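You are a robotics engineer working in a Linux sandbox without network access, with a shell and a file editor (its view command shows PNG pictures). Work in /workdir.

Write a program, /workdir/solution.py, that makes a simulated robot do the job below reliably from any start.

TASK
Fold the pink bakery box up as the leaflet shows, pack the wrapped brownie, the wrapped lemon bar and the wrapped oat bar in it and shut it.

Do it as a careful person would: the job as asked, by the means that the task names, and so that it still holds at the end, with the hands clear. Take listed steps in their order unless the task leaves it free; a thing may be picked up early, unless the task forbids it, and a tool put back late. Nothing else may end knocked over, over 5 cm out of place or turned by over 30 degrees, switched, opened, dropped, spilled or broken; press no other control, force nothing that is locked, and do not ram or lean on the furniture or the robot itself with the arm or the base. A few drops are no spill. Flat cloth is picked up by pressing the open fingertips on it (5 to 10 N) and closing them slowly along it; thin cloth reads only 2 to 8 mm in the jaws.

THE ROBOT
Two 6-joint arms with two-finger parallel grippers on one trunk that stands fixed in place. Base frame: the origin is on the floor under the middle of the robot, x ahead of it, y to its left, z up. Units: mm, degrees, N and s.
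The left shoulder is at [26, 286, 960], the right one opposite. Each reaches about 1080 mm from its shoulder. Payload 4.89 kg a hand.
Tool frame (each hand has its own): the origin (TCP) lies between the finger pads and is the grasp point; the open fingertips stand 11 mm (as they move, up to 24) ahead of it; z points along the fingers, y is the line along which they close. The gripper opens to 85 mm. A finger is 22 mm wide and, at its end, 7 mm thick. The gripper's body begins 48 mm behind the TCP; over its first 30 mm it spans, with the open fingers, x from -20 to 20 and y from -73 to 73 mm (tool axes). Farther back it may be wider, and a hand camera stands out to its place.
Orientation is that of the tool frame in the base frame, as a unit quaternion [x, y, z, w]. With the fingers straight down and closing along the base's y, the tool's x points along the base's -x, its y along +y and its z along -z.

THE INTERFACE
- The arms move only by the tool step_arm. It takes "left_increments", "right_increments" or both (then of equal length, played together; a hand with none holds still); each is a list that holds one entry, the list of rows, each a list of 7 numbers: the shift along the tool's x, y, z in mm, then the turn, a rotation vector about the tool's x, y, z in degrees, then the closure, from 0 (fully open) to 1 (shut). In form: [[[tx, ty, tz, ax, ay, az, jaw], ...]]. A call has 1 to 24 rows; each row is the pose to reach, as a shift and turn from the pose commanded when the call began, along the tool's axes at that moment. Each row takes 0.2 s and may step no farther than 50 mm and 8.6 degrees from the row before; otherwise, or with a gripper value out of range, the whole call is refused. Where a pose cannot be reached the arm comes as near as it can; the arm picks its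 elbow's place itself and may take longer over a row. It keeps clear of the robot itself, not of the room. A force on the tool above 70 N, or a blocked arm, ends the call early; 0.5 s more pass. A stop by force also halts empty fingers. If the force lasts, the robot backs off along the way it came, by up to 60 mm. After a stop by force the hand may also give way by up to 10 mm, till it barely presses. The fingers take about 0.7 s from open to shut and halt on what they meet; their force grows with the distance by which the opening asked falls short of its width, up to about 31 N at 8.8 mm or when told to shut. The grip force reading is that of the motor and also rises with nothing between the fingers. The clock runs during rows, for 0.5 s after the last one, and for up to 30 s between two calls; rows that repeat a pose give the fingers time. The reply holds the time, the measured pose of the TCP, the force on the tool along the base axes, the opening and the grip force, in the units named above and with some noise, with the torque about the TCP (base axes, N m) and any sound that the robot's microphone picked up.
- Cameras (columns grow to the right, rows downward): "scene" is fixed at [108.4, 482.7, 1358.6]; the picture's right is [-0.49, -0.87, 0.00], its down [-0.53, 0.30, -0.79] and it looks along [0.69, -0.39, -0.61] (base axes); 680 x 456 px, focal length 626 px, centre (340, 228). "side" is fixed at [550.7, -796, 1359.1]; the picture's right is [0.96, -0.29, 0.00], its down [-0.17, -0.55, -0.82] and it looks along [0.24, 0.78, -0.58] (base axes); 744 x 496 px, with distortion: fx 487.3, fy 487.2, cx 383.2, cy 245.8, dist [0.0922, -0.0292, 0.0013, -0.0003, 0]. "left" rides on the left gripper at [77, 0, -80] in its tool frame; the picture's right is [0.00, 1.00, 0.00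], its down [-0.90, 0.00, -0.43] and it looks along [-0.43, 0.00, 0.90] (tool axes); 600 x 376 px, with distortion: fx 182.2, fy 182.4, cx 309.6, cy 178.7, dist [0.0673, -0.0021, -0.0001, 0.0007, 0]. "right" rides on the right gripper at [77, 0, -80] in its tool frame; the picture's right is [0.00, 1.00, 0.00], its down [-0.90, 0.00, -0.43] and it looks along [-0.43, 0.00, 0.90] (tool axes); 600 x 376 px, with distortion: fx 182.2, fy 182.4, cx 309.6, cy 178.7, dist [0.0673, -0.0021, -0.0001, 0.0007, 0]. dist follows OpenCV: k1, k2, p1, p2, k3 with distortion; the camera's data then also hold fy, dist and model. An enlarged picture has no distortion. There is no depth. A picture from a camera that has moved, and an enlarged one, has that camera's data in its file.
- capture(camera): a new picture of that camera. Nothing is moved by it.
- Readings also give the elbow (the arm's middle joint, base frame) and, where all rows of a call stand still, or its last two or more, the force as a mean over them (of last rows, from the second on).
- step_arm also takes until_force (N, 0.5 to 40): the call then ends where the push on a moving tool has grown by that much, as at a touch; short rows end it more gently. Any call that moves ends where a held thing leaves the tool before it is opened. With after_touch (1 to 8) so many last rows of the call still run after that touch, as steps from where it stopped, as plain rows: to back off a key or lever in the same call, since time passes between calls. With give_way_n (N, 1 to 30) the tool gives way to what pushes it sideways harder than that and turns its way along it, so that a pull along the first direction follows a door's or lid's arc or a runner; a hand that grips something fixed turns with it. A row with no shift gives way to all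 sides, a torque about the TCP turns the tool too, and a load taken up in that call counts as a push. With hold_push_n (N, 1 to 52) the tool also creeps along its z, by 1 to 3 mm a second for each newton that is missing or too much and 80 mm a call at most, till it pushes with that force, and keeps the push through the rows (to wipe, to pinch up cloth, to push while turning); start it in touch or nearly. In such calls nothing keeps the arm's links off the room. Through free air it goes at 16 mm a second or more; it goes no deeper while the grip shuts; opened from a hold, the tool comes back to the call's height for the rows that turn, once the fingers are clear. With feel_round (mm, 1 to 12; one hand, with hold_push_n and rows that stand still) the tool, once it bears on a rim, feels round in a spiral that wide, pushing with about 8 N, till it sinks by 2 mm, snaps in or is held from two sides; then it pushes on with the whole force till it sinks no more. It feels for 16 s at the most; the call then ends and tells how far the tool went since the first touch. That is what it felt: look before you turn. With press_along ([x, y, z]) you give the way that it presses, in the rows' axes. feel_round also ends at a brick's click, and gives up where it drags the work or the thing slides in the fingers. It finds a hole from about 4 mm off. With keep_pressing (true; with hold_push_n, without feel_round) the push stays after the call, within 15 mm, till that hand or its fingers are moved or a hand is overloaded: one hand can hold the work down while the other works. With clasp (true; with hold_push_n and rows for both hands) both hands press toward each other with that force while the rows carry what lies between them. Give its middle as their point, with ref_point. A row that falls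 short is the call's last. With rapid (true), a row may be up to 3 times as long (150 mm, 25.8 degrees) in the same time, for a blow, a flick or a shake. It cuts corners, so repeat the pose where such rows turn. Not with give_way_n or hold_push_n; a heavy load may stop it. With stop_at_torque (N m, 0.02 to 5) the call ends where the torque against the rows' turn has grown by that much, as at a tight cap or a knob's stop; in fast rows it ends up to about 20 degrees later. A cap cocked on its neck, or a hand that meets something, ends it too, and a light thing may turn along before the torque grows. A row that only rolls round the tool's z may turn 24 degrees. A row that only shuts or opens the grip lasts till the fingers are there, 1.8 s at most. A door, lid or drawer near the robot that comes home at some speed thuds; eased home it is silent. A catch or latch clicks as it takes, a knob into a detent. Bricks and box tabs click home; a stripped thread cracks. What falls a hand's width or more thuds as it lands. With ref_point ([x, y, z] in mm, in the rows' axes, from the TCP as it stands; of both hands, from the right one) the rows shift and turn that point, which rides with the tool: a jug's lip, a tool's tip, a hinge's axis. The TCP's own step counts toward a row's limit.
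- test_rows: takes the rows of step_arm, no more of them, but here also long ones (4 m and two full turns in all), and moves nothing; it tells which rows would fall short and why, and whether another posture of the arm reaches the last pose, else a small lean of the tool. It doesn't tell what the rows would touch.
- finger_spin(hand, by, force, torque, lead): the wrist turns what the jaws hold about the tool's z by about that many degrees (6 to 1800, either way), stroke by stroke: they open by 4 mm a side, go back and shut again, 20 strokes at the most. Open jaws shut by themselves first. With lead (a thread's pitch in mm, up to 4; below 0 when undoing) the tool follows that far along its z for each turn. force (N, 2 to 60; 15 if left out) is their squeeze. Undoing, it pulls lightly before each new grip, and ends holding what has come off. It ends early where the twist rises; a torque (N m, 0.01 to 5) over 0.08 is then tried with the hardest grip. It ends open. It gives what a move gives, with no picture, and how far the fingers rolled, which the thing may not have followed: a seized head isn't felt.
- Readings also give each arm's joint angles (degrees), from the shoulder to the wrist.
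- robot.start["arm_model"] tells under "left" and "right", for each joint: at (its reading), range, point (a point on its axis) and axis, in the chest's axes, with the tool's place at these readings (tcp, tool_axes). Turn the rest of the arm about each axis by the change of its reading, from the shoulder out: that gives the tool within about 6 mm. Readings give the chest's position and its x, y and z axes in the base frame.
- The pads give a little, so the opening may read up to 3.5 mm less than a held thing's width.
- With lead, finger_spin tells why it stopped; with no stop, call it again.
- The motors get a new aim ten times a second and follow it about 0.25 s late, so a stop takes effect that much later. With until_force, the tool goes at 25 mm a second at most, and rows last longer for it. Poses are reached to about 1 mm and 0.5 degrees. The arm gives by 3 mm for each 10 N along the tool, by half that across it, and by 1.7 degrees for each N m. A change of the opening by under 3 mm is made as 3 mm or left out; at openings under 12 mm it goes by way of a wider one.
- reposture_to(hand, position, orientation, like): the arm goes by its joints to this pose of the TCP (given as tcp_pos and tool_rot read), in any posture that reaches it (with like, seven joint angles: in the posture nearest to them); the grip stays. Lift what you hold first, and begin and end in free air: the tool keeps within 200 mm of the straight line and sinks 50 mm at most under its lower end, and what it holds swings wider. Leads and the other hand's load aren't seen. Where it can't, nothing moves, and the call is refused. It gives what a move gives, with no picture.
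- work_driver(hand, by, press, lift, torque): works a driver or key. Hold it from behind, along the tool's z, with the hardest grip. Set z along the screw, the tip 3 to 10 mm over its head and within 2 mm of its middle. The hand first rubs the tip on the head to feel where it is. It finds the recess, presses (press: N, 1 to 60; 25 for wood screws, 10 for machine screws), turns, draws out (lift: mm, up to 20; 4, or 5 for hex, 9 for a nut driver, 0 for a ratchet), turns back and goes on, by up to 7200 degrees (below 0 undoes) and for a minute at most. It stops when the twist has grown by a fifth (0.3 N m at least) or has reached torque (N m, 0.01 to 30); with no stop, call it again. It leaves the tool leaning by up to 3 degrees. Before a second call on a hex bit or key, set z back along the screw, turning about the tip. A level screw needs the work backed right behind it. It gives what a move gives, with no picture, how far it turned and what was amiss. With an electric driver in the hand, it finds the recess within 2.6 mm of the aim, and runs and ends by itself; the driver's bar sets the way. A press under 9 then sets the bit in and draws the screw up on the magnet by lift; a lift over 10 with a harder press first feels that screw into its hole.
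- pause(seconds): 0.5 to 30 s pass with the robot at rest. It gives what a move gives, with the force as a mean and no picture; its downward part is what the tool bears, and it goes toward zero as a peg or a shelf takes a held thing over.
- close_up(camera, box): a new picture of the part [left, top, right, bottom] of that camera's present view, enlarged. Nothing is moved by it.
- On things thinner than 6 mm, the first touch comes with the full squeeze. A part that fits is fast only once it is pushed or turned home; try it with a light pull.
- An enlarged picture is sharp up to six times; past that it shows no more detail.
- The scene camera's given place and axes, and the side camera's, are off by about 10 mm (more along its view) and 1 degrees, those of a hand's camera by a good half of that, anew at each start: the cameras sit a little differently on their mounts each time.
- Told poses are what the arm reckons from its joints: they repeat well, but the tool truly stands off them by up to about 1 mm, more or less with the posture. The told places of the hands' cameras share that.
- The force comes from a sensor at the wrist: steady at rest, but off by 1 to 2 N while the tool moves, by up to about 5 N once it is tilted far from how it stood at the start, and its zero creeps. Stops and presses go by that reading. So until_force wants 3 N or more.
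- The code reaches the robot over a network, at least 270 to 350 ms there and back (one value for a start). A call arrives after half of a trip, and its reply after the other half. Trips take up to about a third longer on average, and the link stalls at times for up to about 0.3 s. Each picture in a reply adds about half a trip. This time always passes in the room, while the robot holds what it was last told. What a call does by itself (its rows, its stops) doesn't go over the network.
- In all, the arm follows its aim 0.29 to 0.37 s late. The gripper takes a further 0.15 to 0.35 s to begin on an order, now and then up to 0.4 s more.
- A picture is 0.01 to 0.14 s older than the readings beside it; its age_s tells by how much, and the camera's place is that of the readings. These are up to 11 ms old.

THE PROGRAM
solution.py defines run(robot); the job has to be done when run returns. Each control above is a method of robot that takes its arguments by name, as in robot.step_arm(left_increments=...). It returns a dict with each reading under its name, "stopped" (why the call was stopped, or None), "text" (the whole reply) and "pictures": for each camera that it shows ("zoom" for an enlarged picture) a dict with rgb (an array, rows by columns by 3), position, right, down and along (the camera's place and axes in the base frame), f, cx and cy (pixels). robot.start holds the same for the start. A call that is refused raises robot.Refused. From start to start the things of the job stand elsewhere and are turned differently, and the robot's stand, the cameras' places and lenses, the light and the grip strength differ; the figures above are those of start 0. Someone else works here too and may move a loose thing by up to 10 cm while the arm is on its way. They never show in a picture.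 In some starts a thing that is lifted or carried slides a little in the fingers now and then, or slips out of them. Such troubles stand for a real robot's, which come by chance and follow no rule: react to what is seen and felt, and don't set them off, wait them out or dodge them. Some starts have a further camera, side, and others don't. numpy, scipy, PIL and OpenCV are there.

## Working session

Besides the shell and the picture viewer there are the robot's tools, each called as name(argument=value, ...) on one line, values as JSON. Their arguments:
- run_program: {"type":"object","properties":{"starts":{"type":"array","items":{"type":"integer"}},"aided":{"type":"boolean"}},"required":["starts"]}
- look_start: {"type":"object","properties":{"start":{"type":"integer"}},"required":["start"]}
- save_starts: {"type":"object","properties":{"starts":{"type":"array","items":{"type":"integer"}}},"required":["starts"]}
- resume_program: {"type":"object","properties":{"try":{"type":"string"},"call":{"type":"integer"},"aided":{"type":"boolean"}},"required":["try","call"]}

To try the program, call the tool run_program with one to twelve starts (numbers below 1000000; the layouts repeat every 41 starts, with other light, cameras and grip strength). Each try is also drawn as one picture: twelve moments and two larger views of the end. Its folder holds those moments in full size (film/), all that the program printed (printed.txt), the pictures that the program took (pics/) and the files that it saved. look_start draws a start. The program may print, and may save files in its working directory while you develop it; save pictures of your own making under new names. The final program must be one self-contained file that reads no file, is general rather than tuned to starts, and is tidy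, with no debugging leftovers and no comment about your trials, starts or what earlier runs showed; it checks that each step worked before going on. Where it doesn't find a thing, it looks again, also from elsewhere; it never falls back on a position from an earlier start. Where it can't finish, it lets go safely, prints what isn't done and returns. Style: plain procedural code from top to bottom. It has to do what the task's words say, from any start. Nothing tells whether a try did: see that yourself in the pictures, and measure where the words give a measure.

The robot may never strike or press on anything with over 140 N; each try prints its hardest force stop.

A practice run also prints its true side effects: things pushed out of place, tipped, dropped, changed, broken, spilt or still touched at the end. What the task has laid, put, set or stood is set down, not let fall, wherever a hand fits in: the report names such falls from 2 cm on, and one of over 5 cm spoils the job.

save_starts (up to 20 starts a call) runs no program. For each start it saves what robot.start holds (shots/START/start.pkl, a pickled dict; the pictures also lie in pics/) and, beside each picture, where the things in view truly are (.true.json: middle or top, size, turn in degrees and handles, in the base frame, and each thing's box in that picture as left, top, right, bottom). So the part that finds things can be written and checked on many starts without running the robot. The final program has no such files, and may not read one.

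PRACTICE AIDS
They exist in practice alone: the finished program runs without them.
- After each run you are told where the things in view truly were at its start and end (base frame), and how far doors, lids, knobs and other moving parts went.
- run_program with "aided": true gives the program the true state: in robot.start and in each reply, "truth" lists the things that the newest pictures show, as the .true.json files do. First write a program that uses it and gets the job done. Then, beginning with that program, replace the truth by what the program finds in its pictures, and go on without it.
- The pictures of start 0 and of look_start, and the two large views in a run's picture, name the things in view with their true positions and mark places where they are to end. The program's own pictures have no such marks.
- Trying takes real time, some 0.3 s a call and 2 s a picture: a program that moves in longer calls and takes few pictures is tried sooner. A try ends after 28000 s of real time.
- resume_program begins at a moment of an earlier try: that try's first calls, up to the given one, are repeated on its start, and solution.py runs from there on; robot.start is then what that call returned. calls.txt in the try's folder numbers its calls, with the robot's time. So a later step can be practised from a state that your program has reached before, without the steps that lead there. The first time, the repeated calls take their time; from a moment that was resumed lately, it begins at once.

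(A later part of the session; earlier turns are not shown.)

```bash
cd /workdir; wc -l src/*.py; cat src/a_head.py src/b_see.py
```

```text
  136 src/a_head.py
  201 src/b_see.py
  190 src/c_move.py
  297 src/d_bars.py
  234 src/e_fold.py
   95 src/f_pack.py
   63 src/y_run.py
  101 src/z_hook.py
 1317 total
"""Fold the pink bakery box, pack the three wrapped bars in it and shut it.

Box coordinates: the origin is on the table under the middle of the base; u runs away
from the robot, v toward the lid, z up.  The "front" hand works at the front wall's end
of the blank, the "back" hand at the lid's end.  Units are mm, degrees and N.
"""
from contextlib import suppress

import cv2
import numpy as np
from scipy.spatial.transform import Rotation

HANDS = ('left', 'right')
X, Y, Z = np.eye(3)
U, V = X, Y
TABLE = 740.0
SIDES = {'near': -1, 'far': 1}
PLACE = ['x', 'y', 'heading']
STILL = (None, None, None)
BAR_GRIPS = (38.6, 37.4, 36.3)  # openings for a soft 40 mm bar, the gentlest first

state = {}  # the robot, the hands' roles and the poses last commanded
known = {}  # the box's place, its creases' angles and the errors of the cameras' mounts


class Missed(Exception):
    """A try at a step went wrong; look and try again."""


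class Stuck(Exception):
    """The job cannot go on."""


# ---------------------------------------------------------------- geometry

def vec(*values):
    return np.array(values, float)


def unit(vector):
    return vector / np.linalg.norm(vector)


def turn(axis, degrees):
    return Rotation.from_rotvec(unit(axis) * np.radians(degrees)).as_matrix()


def bearing(degrees):
    return vec(np.cos(np.radians(degrees)), np.sin(np.radians(degrees)), 0)


def wrap(degrees, period=360):
    return (degrees + period / 2) % period - period / 2


def box_place():
    return vec(*(known[name] for name in PLACE))


def box_frame(place=None):
    """The box's origin and axes.  They are mirrored where the lid lies to the right."""
    x, y, heading = box_place() if place is None else place
    along = bearing(heading)
    return vec(x, y, TABLE), np.column_stack([state['mirror'] * np.cross(along, Z), along, Z])


def to_world(points, place=None):
    origin, axes = box_frame(place)
    return origin + np.asarray(points, float) @ axes.T


def to_box(points, place=None):
    origin, axes = box_frame(place)
    return (np.asarray(points, float) - origin) @ axes


# ---------------------------------------------------------------- the blank

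def panel(parent, crease, outward, corners):
    """A flat panel: its crease's middle, the way it sticks out and points round its rim."""
    rim = [np.linspace(a, b, max(2, int(np.hypot(*np.subtract(b, a)) / 7)), endpoint=False)
           for a, b in zip(corners, corners[1:] + corners[:1])]
    rim = np.vstack(rim)
    return {'parent': parent, 'crease': vec(*crease, 1.5), 'out': outward,
            'rim': np.column_stack([rim, np.full(len(rim), 1.5)])}


def blank():
    def strip(parent, start, end, width, end_width):
        corners = [(-width, start), (width, start), (end_width, end), (-end_width, end)]
        return panel(parent, (0, start), np.sign(end - start) * V, corners)

    panels = {
        'base': strip(None, -86.6, 86.6, 91.4, 91.4),
        'front wall': strip('base', -86.6, -139.6, 93, 93),
        'wall top': strip('front wall', -139.6, -146.3, 89, 89),
        'inner wall': strip('wall top', -146.3, -197, 89, 86),
        'back wall': strip('base', 86.6, 139.6, 91.4, 91.4),
        'lid': strip('back wall', 139.6, 302.7, 87.1, 87.1),
        'flap': strip('lid', 302.7, 347, 82, 70),
    }
    side = [(91.4, -84.7), (144.7, -84.7), (144.7, 84.7), (91.4, 84.7)]
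    ear = [(94.7, 83.2), (143, 83.2), (143, 125), (133, 144), (94.7, 144)]
    wing = [(87.1, 144), (96, 145.5), (106, 152), (116, 165), (131.5, 193), (131.5, 278),
            (87.1, 295)]
    for name, s in SIDES.items():
        panels[f'{name} side'] = panel('base', (s * 91.4, -25), s * U,
                                       [(s * u, v) for u, v in side])
        panels[f'{name} wing'] = panel('lid', (s * 87.1, 245), s * U,
                                       [(s * u, v) for u, v in wing])
        for end, t in (('front', -1), ('back', 1)):
            panels[f'{name} {end} ear'] = panel(f'{name} side', (s * 91.4, t * 83.2), t * V,
                                                [(s * u, t * v) for u, v in ear])
    return panels


PANELS = blank()


def box_rims(eye=None):
    """Each panel's rim as the box is now folded; with an eye, that of the face it sees."""
    origin, axes = box_frame()
    placed, rims = {None: (axes, origin)}, []
    for name, part in PANELS.items():
        axes, origin = placed[part['parent']]
        if known[name]:
            fold = turn(np.cross(part['out'], Z), known[name])
            axes, origin = axes @ fold, origin + axes @ (part['crease'] - fold @ part['crease'])
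        placed[name] = axes, origin
        rim = origin + part['rim'] @ axes.T
        if eye is not None:
            rim = rim + 1.5 * axes[:, 2] * np.sign((eye - rim[0]) @ axes[:, 2])
        rims.append(rim)
    return rims


# ---------------------------------------------------------------- seeing

def mount(hand):
    """The names of a hand camera's three shifts and three turns."""
    return [f'{hand} {kind} {axis}' for kind in ('shift', 'turn') for axis in 'xyz']


def classify(pic, hand):
    """Add the wood's colour and a map: 1 for pink card, -1 for the rest, 0 for black fingers."""
    smooth = cv2.GaussianBlur(pic['rgb'].astype(np.float32), (0, 0), 1.0)
    red, green, blue = np.moveaxis(np.log(smooth + 8), 2, 0)
    magenta, warmth, lit = red + blue - 2 * green, red - blue, smooth[..., 0] > 45
    wood = lit & (warmth >= np.percentile(warmth[lit], 75))
    colour = np.median(smooth[wood], axis=0)
    black = (smooth[..., 0] < 0.36 * colour[0]).astype(np.uint8)
    black = cv2.dilate(cv2.erode(black, np.ones((7, 7))), np.ones((13, 13)))
    pink = np.where(magenta > np.median(magenta[wood]) + 0.11, 1, -1) * (black == 0)
    return dict(pic, hand=hand, smooth=smooth, wood=colour, pink=pink.astype(np.float32))


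def capture(hand):
    return classify(state['robot'].capture(camera=hand)['pictures'][hand], hand)


def camera(pic):
    """A picture's place and axes, corrected for its camera's mount."""
    error = vec(*(known[name] for name in mount(pic['hand'])))
    axes = np.column_stack([pic['right'], pic['down'], pic['along']])
    return (pic['position'] + axes @ error[:3],
            axes @ Rotation.from_rotvec(np.radians(error[3:])).as_matrix())


def project(pic, points):
    eye, axes = camera(pic)
    seen = (points - eye) @ axes
    x, y = np.moveaxis(seen[..., :2] / np.maximum(seen[..., 2:], 1), -1, 0)
    k1, k2, p1, p2, k3 = pic.get('dist', np.zeros(5))
    r2 = np.minimum(x * x + y * y, 6)
    gain = 1 + r2 * (k1 + r2 * (k2 + r2 * k3))
    x, y = (x * gain + 2 * p1 * x * y + p2 * (r2 + 2 * x * x),
            y * gain + 2 * p2 * x * y + p1 * (r2 + 2 * y * y))
    pixels = np.stack([pic['f'] * x + pic['cx'], pic.get('fy', pic['f']) * y + pic['cy']], -1)
    return np.clip(pixels - 0.5, -3000, 3000)


def sample(image, pixels):
    return cv2.remap(image, pixels.astype(np.float32), None, cv2.INTER_LINEAR)


def grid(middle, half_x, half_y, step, height):
    """Points of a level plane: x grows with the column, y with the row."""
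    x, y = np.meshgrid(np.arange(-half_x, half_x + 1, step), np.arange(-half_y, half_y + 1, step))
    return np.dstack([middle[0] + x, middle[1] + y, np.full(x.shape, TABLE + height)])


def filled(outlines, shape):
    mask = np.zeros(shape, np.float32)
    for outline in outlines:
        cv2.fillPoly(mask, [np.round(outline * 8).astype(np.int32)], 1, shift=3)
    return mask


def box_outlines(pic):
    rims = box_rims(camera(pic)[0])
    return np.split(project(pic, np.vstack(rims)), np.cumsum([len(rim) for rim in rims])[:-1])


def search_box(pics, headings):
    """Place the box roughly: slide its shadow, cast from the camera, over the pink seen."""
    step, half = 5, 90
    plane = grid((750, 0), 300 + step * half, 450 + step * half, step, 3)
    seen = sum(sample(pic['pink'], project(pic, plane)) for pic in pics)
    eye, best = camera(pics[0])[0], (-np.inf,)
    for known['heading'] in headings:
        shadows = [eye + (rim - eye) * (eye[2] - TABLE - 3) / (eye[2] - rim[:, 2:])
                   for rim in box_rims()]
        shape = filled([(s[:, :2] - box_place()[:2]) / step + half for s in shadows],
                       (2 * half + 1, 2 * half + 1))
        pattern = 2 * shape - cv2.dilate(shape, np.ones((7, 7)))
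        _, score, _, (col, row) = cv2.minMaxLoc(cv2.matchTemplate(seen, pattern, cv2.TM_CCORR))
        best = max(best, (score, *plane[row + half, col + half, :2], known['heading']))
    known.update(zip(PLACE, best[1:]))


def search_crease(pic, name):
    """Take the angle of a crease at which the box covers most pink and least else."""
    expected, best = known[name], (-np.inf,)
    for known[name] in range(0, 121, 4):
        cover = (filled(box_outlines(pic), pic['pink'].shape) * pic['pink']).sum()
        best = max(best, (cover - 0.5 * abs(known[name] - expected), known[name]))
    known[name] = best[1]


def match_edges(pic, reach):
    """Pair points of the box's silhouette with the card's edge within `reach` pixels."""
    outlines = box_outlines(pic)
    normals = []
    for outline in outlines:
        along = np.roll(outline, -1, 0) - np.roll(outline, 1, 0)
        outward = np.sign(cv2.contourArea(outline.astype(np.float32), True))
        normals.append(outward * along[:, ::-1] * (1, -1))
    points, normals = np.vstack(outlines), np.vstack(normals)
    normals /= np.linalg.norm(normals, axis=1, keepdims=True) + 1e-9
    offsets = np.arange(-reach - 3, reach + 3.1, 0.5)
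    lines = points[:, None] + offsets[:, None] * normals[:, None]
    model = sample(filled(outlines, pic['pink'].shape), lines)
    pink, colour = sample(pic['pink'], lines), sample(pic['smooth'], lines)
    visible = ((model[:, (offsets >= 1.5) & (offsets <= 5)].max(1) == 0)
               & (model[:, offsets == -2.5][:, 0] > 0.9)
               & (np.abs(pink[:, np.abs(offsets) <= 4]).max(1) > 0.9)
               & ((pink[:, np.abs(offsets) <= 4] == 0).sum(1) == 0))
    index, edges = [], []
    for i in np.flatnonzero(visible):
        drop = np.convolve(pink[i], [-1] * 6 + [0] + [1] * 6, 'valid') / 12
        k = np.argmax(drop - 0.01 * np.abs(offsets[6:-6]))
        if drop[k] > 0.6:
            run = colour[i, k:k + 13] - colour[i, k + 12]
            share = np.clip(run @ run[0] / (run[0] @ run[0] + 1e-9), 0, 1)
            index.append(i)
            edges.append(points[i] + normals[i] * (offsets[k] + 0.5 * share.sum() - 0.25))
    return index, np.reshape(edges, (-1, 2)), normals[index], visible.sum()


def fit_box(pics, names):
    """Fit the named values to the card's edges; give the share of the silhouette that agrees."""
    def misfit():
        return np.concatenate([((np.vstack(box_outlines(pic))[index] - edges) * normals).sum(1)
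                               for pic, (index, edges, normals, _) in zip(pics, matches)])

    spread = vec(*(0.5 if ' turn ' in name else 5 if ' shift ' in name else 10 for name in names))
    start = vec(*(known[name] for name in names))
    for reach in (10, 7, 5, 3, 3, 3):
        matches = [match_edges(pic, reach) for pic in pics]
        errors, slopes = misfit(), []
        for name in names:
            known[name] += 0.05
            slopes.append((misfit() - errors) / 0.05)
            known[name] -= 0.05
        slopes, now = np.array(slopes), vec(*(known[name] for name in names))
        weighted = slopes / (1 + (errors * 4 / reach) ** 2)
        change = np.linalg.solve(weighted @ slopes.T + np.diag(4 / spread ** 2),
                                 weighted @ errors + 4 * (now - start) / spread ** 2)
        known.update(zip(names, now - change))
    return (np.abs(misfit()) < 1.5).sum() / max(40, sum(match[3] for match in matches))


def bar_corners(bar, margin=0):
    along, across = bearing(bar[2]) * (50 + margin), bearing(bar[2] + 90) * (20 + margin)
    return vec(bar[0], bar[1], TABLE) + [along + across, along - across, -along - across,
                                         across - along]


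def match_bar(shade, bright, step):
    """The outline that lies best on edges and round a bright band: score, x, y, heading."""
    half, best = 56 // step, (-np.inf,)
    size = (2 * half + 1, 2 * half + 1)
    slopes = np.stack(np.gradient(shade, step, axis=(1, 0)), -1)
    band = cv2.circle(np.zeros(size, np.float32), (half, half), 14 // step, 1, -1)
    on_band = cv2.matchTemplate(bright.astype(np.float32), band / band.sum(), cv2.TM_CCORR)
    for heading in range(0, 180, 2):
        corners = np.round(8 * (bar_corners((0, 0, heading))[:, :2] / step + half)).astype(int)
        scores = 0
        for k, weight in enumerate((1 / 6, 1 / 3) * 2):
            line = cv2.line(np.zeros(size, np.float32), corners[k], corners[k - 3], 1, shift=3)
            edges = np.linalg.norm(slopes @ bearing(heading + 90 * k)[:2], axis=2) / 0.06
            scores += weight * on_band * cv2.matchTemplate(
                np.tanh(edges).astype(np.float32), line / line.sum(), cv2.TM_CCORR)
        _, score, _, spot = cv2.minMaxLoc(scores)
        best = max(best, (score, *((np.array(spot) - len(scores) // 2) * step), heading))
    return best


def find_bars(pic, middle, half_x, half_y):
    """The bars (x, y, heading) that lie flat: bright patches with a bar's outline round them."""
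    step, edge = 2, 38
    plane = grid(middle, half_x + step * edge, half_y + step * edge, step, 17)
    pixels = project(pic, plane)
    colour, pink = sample(pic['smooth'], pixels), sample(pic['pink'], pixels)
    red, green, blue = np.moveaxis(np.log((colour + 8) / (pic['wood'] + 8)), 2, 0)
    shade, wood = np.dstack([green, 2 * (blue - red)]), (pink < 0) & (blue - red < 0.42)
    ground = cv2.medianBlur(np.where(wood, colour[..., 1], pic['wood'][1]).astype(np.uint8), 75)
    bright = (pink < 0) & (colour[..., 1] + 8 > 1.42 * (ground + 8.0))
    bright = cv2.morphologyEx(bright.astype(np.uint8), cv2.MORPH_OPEN, np.ones((5, 5)))
    bright = cv2.morphologyEx(bright, cv2.MORPH_CLOSE, np.ones((5, 5)))
    _, _, stats, middles = cv2.connectedComponentsWithStats(bright)
    bars = []
    for area, (col, row) in zip(stats[1:, 4] * step ** 2, middles[1:].round().astype(int)):
        inside = edge <= row < len(plane) - edge and edge <= col < plane.shape[1] - edge
        if inside and 700 < area < 9000:
            near = np.s_[row - edge:row + edge + 1, col - edge:col + edge + 1]
            score, dx, dy, heading = match_bar(shade[near], bright[near], step)
            bar = vec(plane[row, col, 0] + dx, plane[row, col, 1] + dy, heading)
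            inner, outer = (filled([(bar_corners(bar, margin) - plane[0, 0])[:, :2] / step],
                                   wood.shape) for margin in (10, 26))
            ring = outer > inner
            hidden, foreign = (pink == 0)[ring].mean(), ((pink < 0) & ~wood)[ring].mean()
            if score > 0.62 and hidden < 0.35 and foreign < 0.35:
                bars.append(bar)
    return bars
```

```bash
cd /workdir; cat src/c_move.py src/d_bars.py
```

```text
# ---------------------------------------------------------------- moving
# A pose is (place of the TCP, the tool's axes, opening); None keeps what is commanded.

def other(hand):
    return HANDS[hand == 'left']


def own(hand):
    """The direction, in box axes, of the end of the blank at which this hand works."""
    return -V if hand == state['front'] else V


def shoulder(hand):
    """Where the arm's first axis meets the plane of the table."""
    point = vec(*state['robot'].start['arm_model'][hand]['point'][0])
    return vec(*(point + state['robot'].start['chest position'])[:2], TABLE)


def lean(toward, degrees):
    """The direction of fingers that point down from a wrist that leans `toward`."""
    return -Z * np.cos(np.radians(degrees)) - unit(toward) * np.sin(np.radians(degrees))


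def tip_length(gap):
    """How far the fingertips stand ahead of the TCP."""
    return np.sqrt(57.1 ** 2 - (gap / 2 - 5.5) ** 2) - 32.2


def world_pose(tip, pointing, camera_side, gap):
    x = unit(camera_side - pointing * (camera_side @ pointing))
    axes = np.column_stack([x, np.cross(pointing, x), pointing])
    return tip - pointing * tip_length(gap), axes, gap


def pose(tip, pointing, camera_side, gap, pad=None):
    """A pose in box axes.  `tip` lies between the fingertips, or on the one that faces `pad`."""
    axes = box_frame()[1]
    place, tool, _ = world_pose(to_world(tip), axes @ pointing, axes @ camera_side, gap)
    if pad is not None:
        place = place + tool[:, 1] * np.sign(tool[:, 1] @ axes @ pad) * gap / 2
    return place, tool, gap


def shifted(start, shift):
    return start[0] + shift, start[1], start[2]


def measured(hand):
    readings = state['readings']
    return (vec(*readings[hand + '_tcp_pos']),
            Rotation.from_quat(readings[hand + '_tool_rot']).as_matrix(), state[hand][2])


def tip_of(hand):
    place, tool, gap = measured(hand)
    return to_box(place + tool[:, 2] * tip_length(gap))


def force_on(hand):
    return vec(*state['readings'][hand + '_contact_force']) @ box_frame()[1]


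def gap_of(hand):
    return state['readings'][hand + '_finger_gap']


def twist(start, end):
    return Rotation.from_matrix(start[1].T @ end[1]).as_rotvec(degrees=True)


def spaced(paths, mm, deg):
    """Cut the hands' paths into equally many rows of at most `mm` and `deg`."""
    rows = {hand: [state[hand]] for hand in paths}
    for i in range(max(map(len, paths.values()))):
        legs = {}
        for hand, path in paths.items():
            start, end = rows[hand][-1], path[min(i, len(path) - 1)]
            legs[hand] = start, [a if b is None else b for a, b in zip(start, end)]
        count = max(max(np.linalg.norm(b[0] - a[0]) / mm, np.linalg.norm(twist(a, b)) / deg)
                    for a, b in legs.values())
        count = max(1, int(np.ceil(count - 1e-6)))
        for hand, (a, b) in legs.items():
            for share in np.arange(1, count + 1) / count:
                part = Rotation.from_rotvec(twist(a, b) * share, degrees=True).as_matrix()
                rows[hand].append((a[0] + (b[0] - a[0]) * share, a[1] @ part, b[2]))
    return {hand: poses[1:] for hand, poses in rows.items()}


def note(reply):
    state['readings'].update(reply)
    state['clicks'] += reply['text'].count('click')
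    return reply


def move(paths, mm=40, deg=8, **options):
    """Play the hands' paths together.  True if a touch that was asked for ended them."""
    rows = spaced(paths, mm, deg)
    while all(rows.values()):
        call = {hand: poses[:24] for hand, poses in rows.items()}
        increments = {
            hand + '_increments': [[[*((p[0] - state[hand][0]) @ state[hand][1]).tolist(),
                                     *twist(state[hand], p).tolist(),
                                     float(np.clip(1 - p[2] / 85, 0, 1))] for p in poses]]
            for hand, poses in call.items()}
        reply = note(state['robot'].step_arm(**increments, **options))
        short = 'out of reach' in reply['text'] or 'approached' in reply['text']
        for hand, poses in call.items():
            state[hand] = poses[-1]
            if reply['stopped'] or short or 'hold_push_n' in options:
                state[hand] = measured(hand)
        if short:
            raise Missed('a pose is out of reach')
        if not reply['stopped']:
            rows = {hand: poses[24:] for hand, poses in rows.items()}
        elif 'as was asked' in reply['text']:
            return True
        elif 'left the tool' in reply['text']:
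            # Fingers that leave the card, or set a bar down, also count as having lost a load.
            left = [sum(np.linalg.norm(call[h][i][0] - state[h][0])
                        + np.linalg.norm(twist(state[h], call[h][i])) for h in call)
                    for i in range(min(map(len, call.values())))]
            rows = spaced({hand: rows[hand][np.argmin(left):] for hand in rows}, mm, deg)
        else:
            raise Missed(f"a move was stopped ({reply['stopped']})")
    return False


def pause(seconds):
    note(state['robot'].pause(seconds=seconds))


def press(paths, force, **options):
    """Play paths while the hands push straight down with this force."""
    state['pressing'].update(paths)
    down = -Z @ state[next(iter(paths))][1]
    move(paths, hold_push_n=force, press_along=down.tolist(), **options)


def release(hands):
    """Lift the hands that were pressing, and learn where their commands now stand."""
    hands = [hand for hand in hands if hand in state['pressing']]
    if hands:
        move({hand: [shifted(state[hand], 45 * Z)] for hand in hands})
        state.update({hand: measured(hand) for hand in hands})
        state['pressing'].difference_update(hands)


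def camera_bearing(tool):
    """Where the hand's camera stands round the wrist; 0 is toward the robot."""
    return np.degrees(np.arctan2(-tool[1, 0], -tool[0, 0]))


def travel(goals, height=None, **pace):
    """Go up, across and down.  The cameras turn by way of the robot's side, as the wrists must."""
    release(goals)
    height = height or max(TABLE + 110, np.vstack(box_rims())[:, 2].max() + 55)
    paths = {}
    for hand, goal in goals.items():
        up, over = (shifted(p, Z * max(0, height - p[0][2])) for p in (state[hand], goal))
        a, b = camera_bearing(up[1]), camera_bearing(over[1])
        halfway = up[1] @ Rotation.from_rotvec(twist(up, over) / 2, degrees=True).as_matrix()
        if abs(a - b) > 100:
            halfway = turn(Z, (a + b) / 2) @ world_pose(Z, -Z, -X, 0)[1]
        paths[hand] = [up, ((up[0] + over[0]) / 2, halfway, goal[2]), over, goal]
    move(paths, **pace)


def aside(hand, distance):
    """A pose above the hand's own end of the work, out of the other one's way."""
    side = 1 if hand == 'left' else -1
    return world_pose(vec(660, known['y'] + side * distance, TABLE + 210), -Z, side * Y, 45)


def pin(hand, u, v, z=3, tilt=30, force=35):
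    """Hold the card down with open fingertips until this hand is next moved."""
    at = lambda above: pose((u, v, z + above), lean(own(hand), tilt), own(hand), 45)
    raised = max(0, v - 86.6) * np.tan(np.radians(np.clip(known['back wall'], 0, 50)))
    travel({hand: at(17 + raised)})
    move({hand: [at(5)]}, mm=8)
    press({hand: [STILL] * 6}, force, keep_pressing=True)
    if abs(tip_of(hand)[2] - z - 4) > 7:
        raise Missed('the holding hand did not come down on the card')


def hold_down(hand, u, v, **how):
    """Move the other hand out of the way, then pin the card."""
    travel({other(hand): aside(other(hand), max(120, 190 - v * own(hand)[1]))})
    pin(hand, u, v, **how)


# ---------------------------------------------------------------- finding the things

def survey(attempt=0):
    """A picture of each half of the table; later attempts are taken from other places."""
    x, y = ((590, 330), (620, 430), (560, 230))[attempt % 3]
    travel({hand: world_pose(vec(x, side * y, TABLE + 370), lean(-X, 22), -X, 85)
            for hand, side in zip(HANDS, (1, -1))})
    return [capture(hand) for hand in HANDS]


def find_blank():
    """Find the flat blank and give the hands their roles."""
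    for attempt in range(3):
        pics = survey(attempt)
        search_box(pics, range(-180, 180, 3))
        fits = []
        for heading in known['heading'] + vec(0, 180):
            known.update(dict.fromkeys(mount('left') + mount('right'), 0.0))
            search_box(pics, heading + np.arange(-6, 7, 2))
            fits.append((fit_box(pics, PLACE + mount('left') + mount('right')), dict(known)))
        agreement, values = max(fits, key=lambda fit: fit[0])
        known.update(values)
        if agreement > 0.5:
            state['mirror'] = 1 if bearing(known['heading'])[1] > 0 else -1
            state['back'], state['front'] = HANDS[::state['mirror']]
            if calibrate(pics):
                return pics
    raise Stuck('the flat box was not found')


def in_box(bar):
    return np.abs(to_box(vec(*bar[:2], TABLE))).max() < 100


def find_loose_bars(count, pics=None):
    """Find this many bars on the table, looking from elsewhere while some are missing."""
    bars = []
    for attempt in range(3):
        pics = pics if pics and not attempt else survey(attempt)
        for pic, side in zip(pics, (1, -1)):
            for bar in find_bars(pic, (820, side * 340), 300, 350):
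                if not in_box(bar) and all(np.linalg.norm((bar - b)[:2]) > 35 for b in bars):
                    bars.append(bar)
        if len(bars) >= count:
            state['bars'], state['survey'] = bars, pics
            return
    raise Stuck(f'only {len(bars)} of {count} bars were found on the table')


def view(hand, v, angle, height):
    """A pose within reach from which the hand's camera looks down on the box."""
    side = turn(Z, angle) @ -X
    out = np.clip(to_world((0, v, 0)) - 20 * side, (600, -300, 0), (760, 300, TABLE))
    out -= shoulder(hand)
    return world_pose(shoulder(hand) + unit(out) * min(830, np.linalg.norm(out)) + height * Z,
                      -Z, side, 85)


def look(creases=()):
    """Find the box again and measure these creases."""
    front, back = state['front'], state['back']
    for v, height in ((50, 250), (0, 340), (120, 300)):
        travel({front: view(front, v, 0, height), back: aside(back, 470)})
        pic, before = capture(front), dict(known)
        search_box([pic], known['heading'] + np.arange(-36, 37, 3))
        fit_box([pic], PLACE)
        for name in creases:
            search_crease(pic, name)
        if fit_box([pic], PLACE + list(creases)) > 0.65:
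            return pic
        known.update(before)
    raise Stuck('the box was not recognised')


def calibrate(pics):
    """Learn the cameras' mounts from more pictures of the flat blank, with the wrists turned."""
    for hand in HANDS:
        for v, angle in ((150, -75), (50, 0), (-30, 75)):
            travel({hand: view(hand, v, angle * state['mirror'], 250),
                    other(hand): aside(other(hand), 520)})
            pics = pics + [capture(hand)]
    for _ in range(2):
        agreement = fit_box(pics, PLACE + mount('left') + mount('right'))
    return agreement > 0.7


# ---------------------------------------------------------------- handling the bars

def hand_for(bar):
    return HANDS[int(bar[1] < 0)]


def bar_grip(bar, tilt=0, gap=64, above=0):
    """The hand round a bar's middle, leaning along the bar toward its own shoulder."""
    along = bearing(bar[2])
    inward = along * np.sign(along @ (shoulder(hand_for(bar)) - vec(*bar[:2], TABLE)))
    tip = vec(*bar[:2], TABLE + 5 + 11 * np.sin(np.radians(tilt)) + above)
    return world_pose(tip, lean(inward, tilt), -along * np.sign(along[0]), 40)[:2] + (gap,)


def needed_tilt(bar):
    """The least lean at which the arm reaches a bar."""
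    def stretch(tilt):
        place, tool, _ = bar_grip(bar, tilt)
        return np.linalg.norm((place - 220 * tool[:, 2] - shoulder(hand_for(bar)))[:2])

    tilts = (0, 10, 20, 30)
    return next((tilt for tilt in tilts if stretch(tilt) < 905), min(tilts, key=stretch))


def hover_over(bar, hand):
    """Come down over a bar in two stages, looking at each whether it still lies there."""
    above = 115
    for _ in range(6):
        travel({hand: bar_grip(bar, needed_tilt(bar), 85, above)},
               TABLE + 60 if above < 100 else None)
        seen = find_bars(capture(hand), bar, 130, 130)
        seen = [b for b in seen if not in_box(b)
                and all(np.linalg.norm((b - o)[:2]) > 30 for o in state['bars'] if o is not bar)]
        if not seen and above > 100:
            break
        nearest = min(seen, key=lambda b: np.linalg.norm((b - bar)[:2]), default=bar)
        agrees = seen and (np.abs(wrap(nearest - bar, vec(1e4, 1e4, 180))) < above / 5).all()
        bar[:] = nearest
        if agrees and above < 100:
            return
        above = 40 if agrees else 115
    raise Missed('a bar was not where it had been seen')


def holds_bar(hand):
    """Is a bar's white band seen between the pads?"""
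    pic, (place, tool, _) = capture(hand), measured(hand)
    along = unit(tool[:, 0] * (1, 1, 0))
    top = place + tool[:, 2] * tip_length(40) + (13 - 11 * abs(tool[2, 0])) * Z
    x, y = np.meshgrid(np.arange(-9, 4), np.arange(-13, 14))
    patch = sample(pic['smooth'], project(pic, top + x[..., None] * along
                                          + y[..., None] * tool[:, 1]))
    red, green, blue = np.log((np.median(patch, axis=(0, 1)) + 8) / (pic['wood'] + 8))
    return green > 0.05 and blue - red > 0.28


def pick_up(bar):
    """Grip a bar as lightly as will lift it.  Gives the hand and its pose at the grip."""
    hand = hand_for(bar)
    travel({other(hand): aside(other(hand), 330)})
    for opening in BAR_GRIPS:
        hover_over(bar, hand)
        at = lambda gap, above=0: bar_grip(bar, needed_tilt(bar), gap, above)
        move({hand: [at(66, 22)]}, mm=10)
        if move({hand: [at(66, 2)]}, mm=3, until_force=3.5):
            raise Missed('a finger came down on something')
        move({hand: [at(52)] * 2 + [at(46)] * 2 + [at(opening + 3.2)] * 3 + [at(opening)] * 5})
        state['carrying'] = hand
        move({hand: [at(opening, 42)] * 2}, mm=7)
        if holds_bar(hand):
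            return hand, at(opening)
        set_down(hand, at(opening, 20), 60)
    raise Missed('a bar was not picked up')


def set_down(hand, goal, opening):
    """Lower the held bar until it rests, let go and lift the hand."""
    move({hand: [goal]}, mm=3, until_force=3.5)
    move({hand: [(None, None, opening)] * 4})
    state['carrying'] = None
    move({hand: [shifted(state[hand], 75 * Z)]}, mm=25)


def carry(hand, goal, height):
    """Bring the held bar to just above its place, and check that it is still there."""
    travel({hand: shifted(goal, 70 * Z)}, height, mm=25, deg=6)
    move({hand: [shifted(goal, 36 * Z)] * 3}, mm=12)
    if not holds_bar(hand) and state['readings'][hand + '_grasp_force'] < 0.7:
        state['carrying'] = None
        raise Missed('a bar slipped out of the fingers')
    move({hand: [shifted(goal, 18 * Z)]}, mm=9)


# ---------------------------------------------------------------- making room

def work_place():
    """Where the box must lie for both arms to reach every panel."""
    return vec(700, -105 * state['mirror'], 90 * state['mirror'])


def way_to_work_place(count):
    change = work_place() - box_place()
    return box_place() + np.outer(np.linspace(0, 1, count), (*change[:2], wrap(change[2])))


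def in_the_way(bar):
    """Would the sliding blank, or the fingers that fold it, touch a bar that lies here?"""
    corners = bar_corners(bar)
    points = np.vstack([np.linspace(corners[i - 1], corners[i], 6) for i in range(4)])
    for place, margin in zip(way_to_work_place(9), (-99, 10, 15, 20, 20, 20, 20, 20, 38)):
        u, v, _ = to_box(points, place).T
        for half_width, start, end in ((145, -144, 295), (93, -199, 347)):
            if ((abs(u) < half_width + margin) & (v > start - margin) & (v < end + margin)).any():
                return True
    return False


def free_spot(bar):
    """The nearest bare wood within easy reach where a bar is out of the way."""
    hand, step = hand_for(bar), 5
    plane = grid((780, np.sign(bar[1]) * 420), 280, 330, step, 0)
    pic = state['survey'][HANDS.index(hand)]
    pixels = project(pic, plane)
    shade = np.log((sample(pic['smooth'], pixels) + 8) / (pic['wood'] + 8))
    table = (sample(pic['pink'], pixels) != 0) & (shade[..., 2] - shade[..., 0] < 0.42)
    table |= np.linalg.norm(plane[..., :2] - bar[:2], axis=2) < 62
    table = cv2.morphologyEx(table.astype(np.uint8), cv2.MORPH_CLOSE, np.ones((5, 5)))
    room = cv2.distanceTransform(np.pad(table, 1), cv2.DIST_L2, 5)[1:-1, 1:-1] * step
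    spots = plane[(room > 75) & (np.linalg.norm(plane - shoulder(hand), axis=2) < 880)][:, :2]
    for spot in spots[np.argsort(np.linalg.norm(spots - bar[:2], axis=1))]:
        spot = vec(*spot, bar[2])
        apart = all(np.linalg.norm((spot - b)[:2]) > 125 for b in state['bars'] if b is not bar)
        if apart and not any(in_the_way(spot + (0, dy, 0)) for dy in (-12, 12)):
            return spot
    raise Stuck('there is no free spot for a bar')


def shift_bar(bar):
    """Put a bar on a free spot."""
    hand, grip = pick_up(bar)
    spot = free_spot(bar)
    goal = shifted(grip, (spot - bar) * (1, 1, 0))
    carry(hand, goal, None if np.linalg.norm(spot - bar) > 150 else TABLE + 90)
    set_down(hand, goal, 60)
    bar[:] = spot


def clear_bars():
    for _ in range(8):
        blocking = [bar for bar in state['bars'] if in_the_way(bar) or needed_tilt(bar)]
        if not blocking:
            return
        try:
            shift_bar(max(blocking, key=lambda bar: abs(bar[1])))
        except Missed as reason:
            let_go(reason)
            find_loose_bars(len(state['bars']))
    raise Stuck('the bars could not be moved out of the way')


def slide_box():
    """Press on both ends of the card and slide it to the work place."""
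    starts = {}
    for hand, v in ((state['front'], 0 if known['wall top'] else -140), (state['back'], 290 if not known['flap'] else 240)):
        spot = to_world((0, v, 9))
        inward = shoulder(hand) - spot * (1, 1, 0) - TABLE * Z
        tilt = np.interp(np.linalg.norm(inward), (880, 980), (12, 28))
        starts[hand] = world_pose(spot, lean(inward, tilt), inward, 50)
    travel({hand: shifted(start, 14 * Z) for hand, start in starts.items()})
    move({hand: [start] for hand, start in starts.items()}, mm=6)
    press({hand: [STILL] * 5 for hand in starts}, 15)
    way = way_to_work_place(6)
    paths = {hand: [(to_world(to_box(state[hand][0]), place),
                     turn(Z, place[2] - known['heading']) @ state[hand][1], None) for place in way]
             for hand in starts}
    for path in paths.values():  # the card trails the fingers by some 12 mm
        last = path[-1][0] - path[-2][0]
        path.append(shifted(path[-1], last * min(8, 12 / (np.linalg.norm(last) + 1e-6))))
    press(paths, 15, mm=8, deg=2.5)
    known.update(zip(PLACE, way[-1]))


def arrange(slack):
    """Bring the box to within this share of its leeway from the work place, bars out of its way."""
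    for attempt in range(8):
        clear_bars()
        off = np.abs(wrap(box_place() - work_place(), vec(1e4, 1e4, 360))) / (35, 40, 8)
        if off.max() < (slack if attempt < 3 else 1):
            return
        slide_box()
        look()
    raise Stuck('the box could not be slid within reach of both arms')


def let_go(reason):
    """After a miss: set down what is carried, open the hands and lift them."""
    print(f'{reason}.')
    carrier, state['carrying'] = state['carrying'], None
    state['pressing'].clear()
    if carrier:
        with suppress(Missed):
            move({carrier: [shifted(state[carrier], Z * (TABLE + 26 - state[carrier][0][2]))]},
                 mm=3, until_force=3.5)
    for hand in HANDS:
        state[hand] = place, tool, gap = measured(hand)
        rise = Z * np.clip(TABLE + 220 - place[2], 0, 70)
        with suppress(Missed):
            move({hand: [(None, None, max(gap, 46))] * 4 + [(place + rise, tool, None)]}, mm=20)
        state[hand] = measured(hand)
```

```bash
cd /workdir; cat src/e_fold.py
```

```text
# ---------------------------------------------------------------- folding

def arc(hinge, out, radius, angle):
    """A point on the outer face of a panel that is raised by this angle."""
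    cos, sin, _ = bearing(angle)
    return hinge + (out * cos + Z * sin) * radius + (out * sin - Z * cos) * 1.5


def behind(hinge, out, length, angle, overlap=10):
    """Where a fingertip must be for its pad to push a raised panel on."""
    if angle < 84:
        tip = arc(hinge, out, length, angle) + lean(out, 6) * overlap
    else:
        tip = arc(hinge, out, length - overlap, angle)
    return np.maximum(tip, (-np.inf, -np.inf, 2.5))


def pad_pose(tip, out, camera_side, gap=45):
    """The outer finger's tip at this point, its pad facing the crease."""
    return pose(tip, lean(out, 6), camera_side, gap, -out)


def pry(hand, hinge, out, length, camera_side, load=6, end=50):
    """Feel for a flat panel's edge, press a pad on it and lift it, so that it stays ajar."""
    at = lambda tip: pad_pose(tip, out, camera_side)
    edge = hinge + out * length - 1.5 * Z
    travel({hand: at(edge + 8 * out + 8 * Z)})
    move({hand: [at(edge + 8 * out - 4.5 * Z)]}, mm=1.5, until_force=3.5)
    table = tip_of(hand)[2]
    for sink in (2.9, 3.5):
        floor = (table - sink) * Z
        move({hand: [at(edge + 8 * out + floor)]}, mm=6)
        felt = move({hand: [at(edge - 7 * out + floor)]}, mm=1.2, until_force=4.5)
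        if table < 4.2 and felt and tip_of(hand)[2] < table + 1.3:
            break
        move({hand: [at(edge + 6 * Z), at(edge + 8 * out + 6 * Z)]})
    else:
        raise Missed("the card's edge was not felt")
    hinge = hinge + (table - 2.4) * Z + out * ((tip_of(hand) - edge) @ out + 22.5)
    path = [at(arc(hinge, out, length - load, angle)) for angle in np.arange(0, end + 1, 2.5)]
    move({hand: path[:1] * 2}, mm=2.5)
    move({hand: path + [at(arc(hinge, out, length + 10, end))]}, mm=2.5)


def get_behind(hand, name, camera_side):
    """Bring a pad behind a panel.  Gives the pose that pushes it to an angle."""
    hinge, out = PANELS[name]['crease'], PANELS[name]['out']
    length = ((PANELS[name]['rim'] - hinge) @ out).max()
    at = lambda angle, away=0, gap=None: pad_pose(
        behind(hinge, out, length, angle) + out * away, out, camera_side,
        gap or np.interp(angle, (60, 110), (45, 25)))
    if known[name] < 13:
        pry(hand, hinge, out, length, camera_side)
        known[name] = 20
        move({hand: [shifted(at(19, 16), 45 * Z)]}, mm=20)
    else:
        travel({hand: shifted(at(known[name] - 2, 16, 45), 45 * Z)})
    move({hand: [at(known[name] - 2, 16, 45), at(known[name] - 2, 10, 45)]}, mm=15)
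    return at


def overfold(hand, name, camera_side, end, seconds):
    """Push a panel well past upright and hold it, so that it springs back to about upright."""
    at = get_behind(hand, name, camera_side)
    angles = [*np.arange(known[name], end - 10, 5), *np.arange(end - 10, end + 1, 2)]
    move({hand: [at(angle) for angle in angles]}, mm=12)
    known[name] = 82
    pause(seconds)
    clear = at(85, 20, 50)
    move({hand: [at(angle) for angle in np.arange(end, 85, -12)]
          + [clear, shifted(clear, 55 * Z)]}, mm=20)


def fold_sides():
    for side, s in SIDES.items():
        if known[f'{side} side'] < 72:
            hold_down(state['back'], -20 * s, 30)
            overfold(state['front'], f'{side} side', -V, 142, 10)


def twist_ear(hand, name):
    """Take an ear between the fingers like a fork and twist it in about its crease."""
    hinge, out = PANELS[name]['crease'] + 31.5 * Z, PANELS[name]['out']
    s = np.sign(hinge[0])

    def at(angle, gap, shift=0):
        cos, sin, _ = bearing(angle)
        along = out * cos - s * U * sin
        return pose(hinge + 45 * along + shift, -Z, s * along, gap)

    travel({hand: at(0, 45, 9 * s * U)})
    move({hand: [at(0, 7, 9 * s * U)] * 4 + [at(a, 7) for a in np.linspace(0, 150, 21)]}, mm=7)
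    pause(4)
    move({hand: [at(a, 7) for a in np.linspace(150, 90, 9)] + [at(90, 0)] * 4})
    if gap_of(hand) < 1.2:
        raise Missed(f'the {name} was not between the fingers')
    known[name] = 87
    move({hand: [at(90, 24)] * 4 + [at(90, 24, 70 * Z)]}, mm=20)


def fold_ears():
    for end, holder, v in (('front', state['back'], 45), ('back', state['front'], -115)):
        ears = [f'{side} {end} ear' for side in SIDES if not known[f'{side} {end} ear']]
        if ears:
            hold_down(holder, 0, v)
        for name in ears:
            twist_ear(other(holder), name)


def raise_front_wall(hand):
    """Lift the front's three panels together, to break their creases."""
    hinge = PANELS['front wall']['crease']
    if known['front wall'] + known['wall top'] < 13:
        pry(hand, vec(0, -142, 1.5), -V, 54, -U, load=4, end=55)
    else:
        travel({hand: pad_pose(vec(0, -210, 75), -V, -U)})
    at = lambda angle, away=0: pad_pose(
        np.maximum(arc(hinge, -V, 105, angle) + lean(-V, 6) * 16 - away * V, (-999, -999, 3)),
        -V, -U)
    move({hand: [shifted(at(10, 16), 70 * Z), at(10, 16)]}, mm=20)
    move({hand: [at(angle) for angle in np.arange(10, 96, 5)]})
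    move({hand: [at(angle) for angle in np.arange(90, 34, -8)]
          + [at(35, 15), shifted(at(35, 15), 70 * Z)]}, mm=20)


def roll_front_wall(hand):
    """Stand the wall up with the inner finger's back, then roll the inner wall over and down."""
    hinge = PANELS['front wall']['crease']
    at = lambda tip, gap: pose(tip, -Z, -U, gap, -V)
    path = [arc(hinge, -V, 109.4, angle) - 14 * Z - 9 * V for angle in np.arange(35, 91, 5)]
    travel({hand: at(path[0] - 8 * V, 56)}, TABLE + 130)
    path = [at(tip, 56) for tip in path]
    for angle in np.arange(5, 181, 5):
        (cos, sin, _), (half_cos, half_sin, _) = bearing(angle), bearing(angle / 2)
        v = -86.6 + 6.7 * half_sin + 38 * sin - 1.5 * cos - 6 * max(0, cos)
        z = 54.5 + 6.7 * half_cos + 38 * cos + 1.5 * sin
        gap = v + 89 + np.interp(angle, (90, 125), (12, 0)) if angle > 90 else 56
        path.append(at(vec(0, v, z), gap))
    move({hand: path})


def lock_front_wall(front, back):
    """Pinch the wall flat and press its top down, till its two tabs click into the base."""
    astride = lambda gap, z=18: pose((-35, -83.3, z), lean(-U, 25), -U, gap)
    on_top = lambda z: pose((48, -82, z), lean(V, 10), V, 0)
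    for _ in range(4):
        move({front: [pose((0, -83.3, 19), -Z, -U, 15)] * 6}, mm=5)
        if gap_of(front) < 18:
            break
    move({front: [astride(15)]}, mm=5, deg=4)
    travel({back: on_top(70)})
    clicks = state['clicks']
    for force in (42, 48, 48):
        if not move({back: [on_top(48)]}, mm=2, until_force=5):
            raise Missed('the front wall is not up')
        press({back: [STILL] * 8}, 22, keep_pressing=True)
        move({front: [astride(0)] * 7})
        press({back: [STILL] * 8}, force, keep_pressing=True)
        move({front: [astride(0, 11)] * 3}, mm=1.5)
        move({front: [astride(17, 14)] * 7})
        release([back])
        if state['clicks'] >= clicks + 2:
            break
        move({front: [astride(15)] * 4, back: [on_top(66)]})
    move({front: [astride(28)] * 3 + [shifted(astride(28), -70 * astride(28)[1][:, 2])]}, mm=20)


def fold_front():
    front, back = state['front'], state['back']
    hold_down(back, 0, 20)
    raise_front_wall(front)
    roll_front_wall(front)
    known.update(dict.fromkeys(('front wall', 'wall top', 'inner wall'), 90))
    lock_front_wall(front, back)
    known.update(dict.fromkeys(('near side', 'far side'), 89))


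def crease_back_wall():
    """Stand the back wall up with the lid, then lay both back to get at the lid's flaps."""
    front, back = state['front'], state['back']
    hinge, flap = PANELS['back wall']['crease'], PANELS['flap']['crease']
    if known['flap'] < 13:
        hold_down(front, 0, 185)
        pry(back, flap, V, 44.3, -U)
        known['flap'] = 18
    pin(front, 0, 0)
    at = get_behind(back, 'flap', -U)
    move({back: [at(angle) for angle in np.arange(20, 46, 5)]}, mm=12)
    path = [pad_pose(behind(hinge + turn(U, angle) @ (flap - hinge), V, 44.3,
                            angle + np.interp(angle, (30, 70), (45, 27)), 14), V, -U, 55)
            for angle in np.arange(2, 91, 2.5)]
    move({back: path})
    known['back wall'] = 45
    search_crease(capture(front), 'back wall')
    state['stood'] = known['back wall'] > 60
    move({back: path[:9:-2] + [shifted(path[10], 25 * box_frame()[1] @ V)]})
    known['back wall'] = 40
    pin(back, 0, 230, force=15)
    pause(6)
    known['back wall'] = 10


def fold_wings():
    wings = [f'{side} wing' for side in SIDES if known[f'{side} wing'] < 75]
    hold_down(state['front'], 0, 185)
    for name in wings:
        overfold(state['back'], name, V, 164, 8)


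def fold_flap():
    """Fold the flap, then lift the lid by it.  The flap stays springy, to hold the lid shut."""
    front, back = state['front'], state['back']
    hinge, flap = PANELS['back wall']['crease'], PANELS['flap']['crease']

    def pinch(lift, angle, gap, away=0):
        along = turn(U, lift + angle) @ V
        tip = hinge + turn(U, lift) @ (flap - hinge) + along * (22 + away)
        return pose(tip, -along, -U, gap)

    hold_down(front, 0, 185)
    at = get_behind(back, 'flap', -U)
    move({back: [at(angle) for angle in np.arange(known['flap'], 106, 5)] + [at(105)]}, mm=12)
    move({back: [pinch(0, 90, 10)] * 2 + [pinch(0, 90, 0)] * 4}, mm=5)
    known['flap'] = 55
    if gap_of(back) < 1.2:
        raise Missed('the flap was not between the fingers')
    pin(front, 0, 0)
    move({back: [pinch(lift, 90 - lift / 2, 0) for lift in np.arange(3, 61, 3)]})
    pause(2)
    move({back: [pinch(lift, 60, 0) for lift in np.arange(60, 27, -4)]
          + [pinch(28, 60, 60)] * 5 + [pinch(28, 60, 60, 50)]}, mm=20)
    known['back wall'] = 25
```

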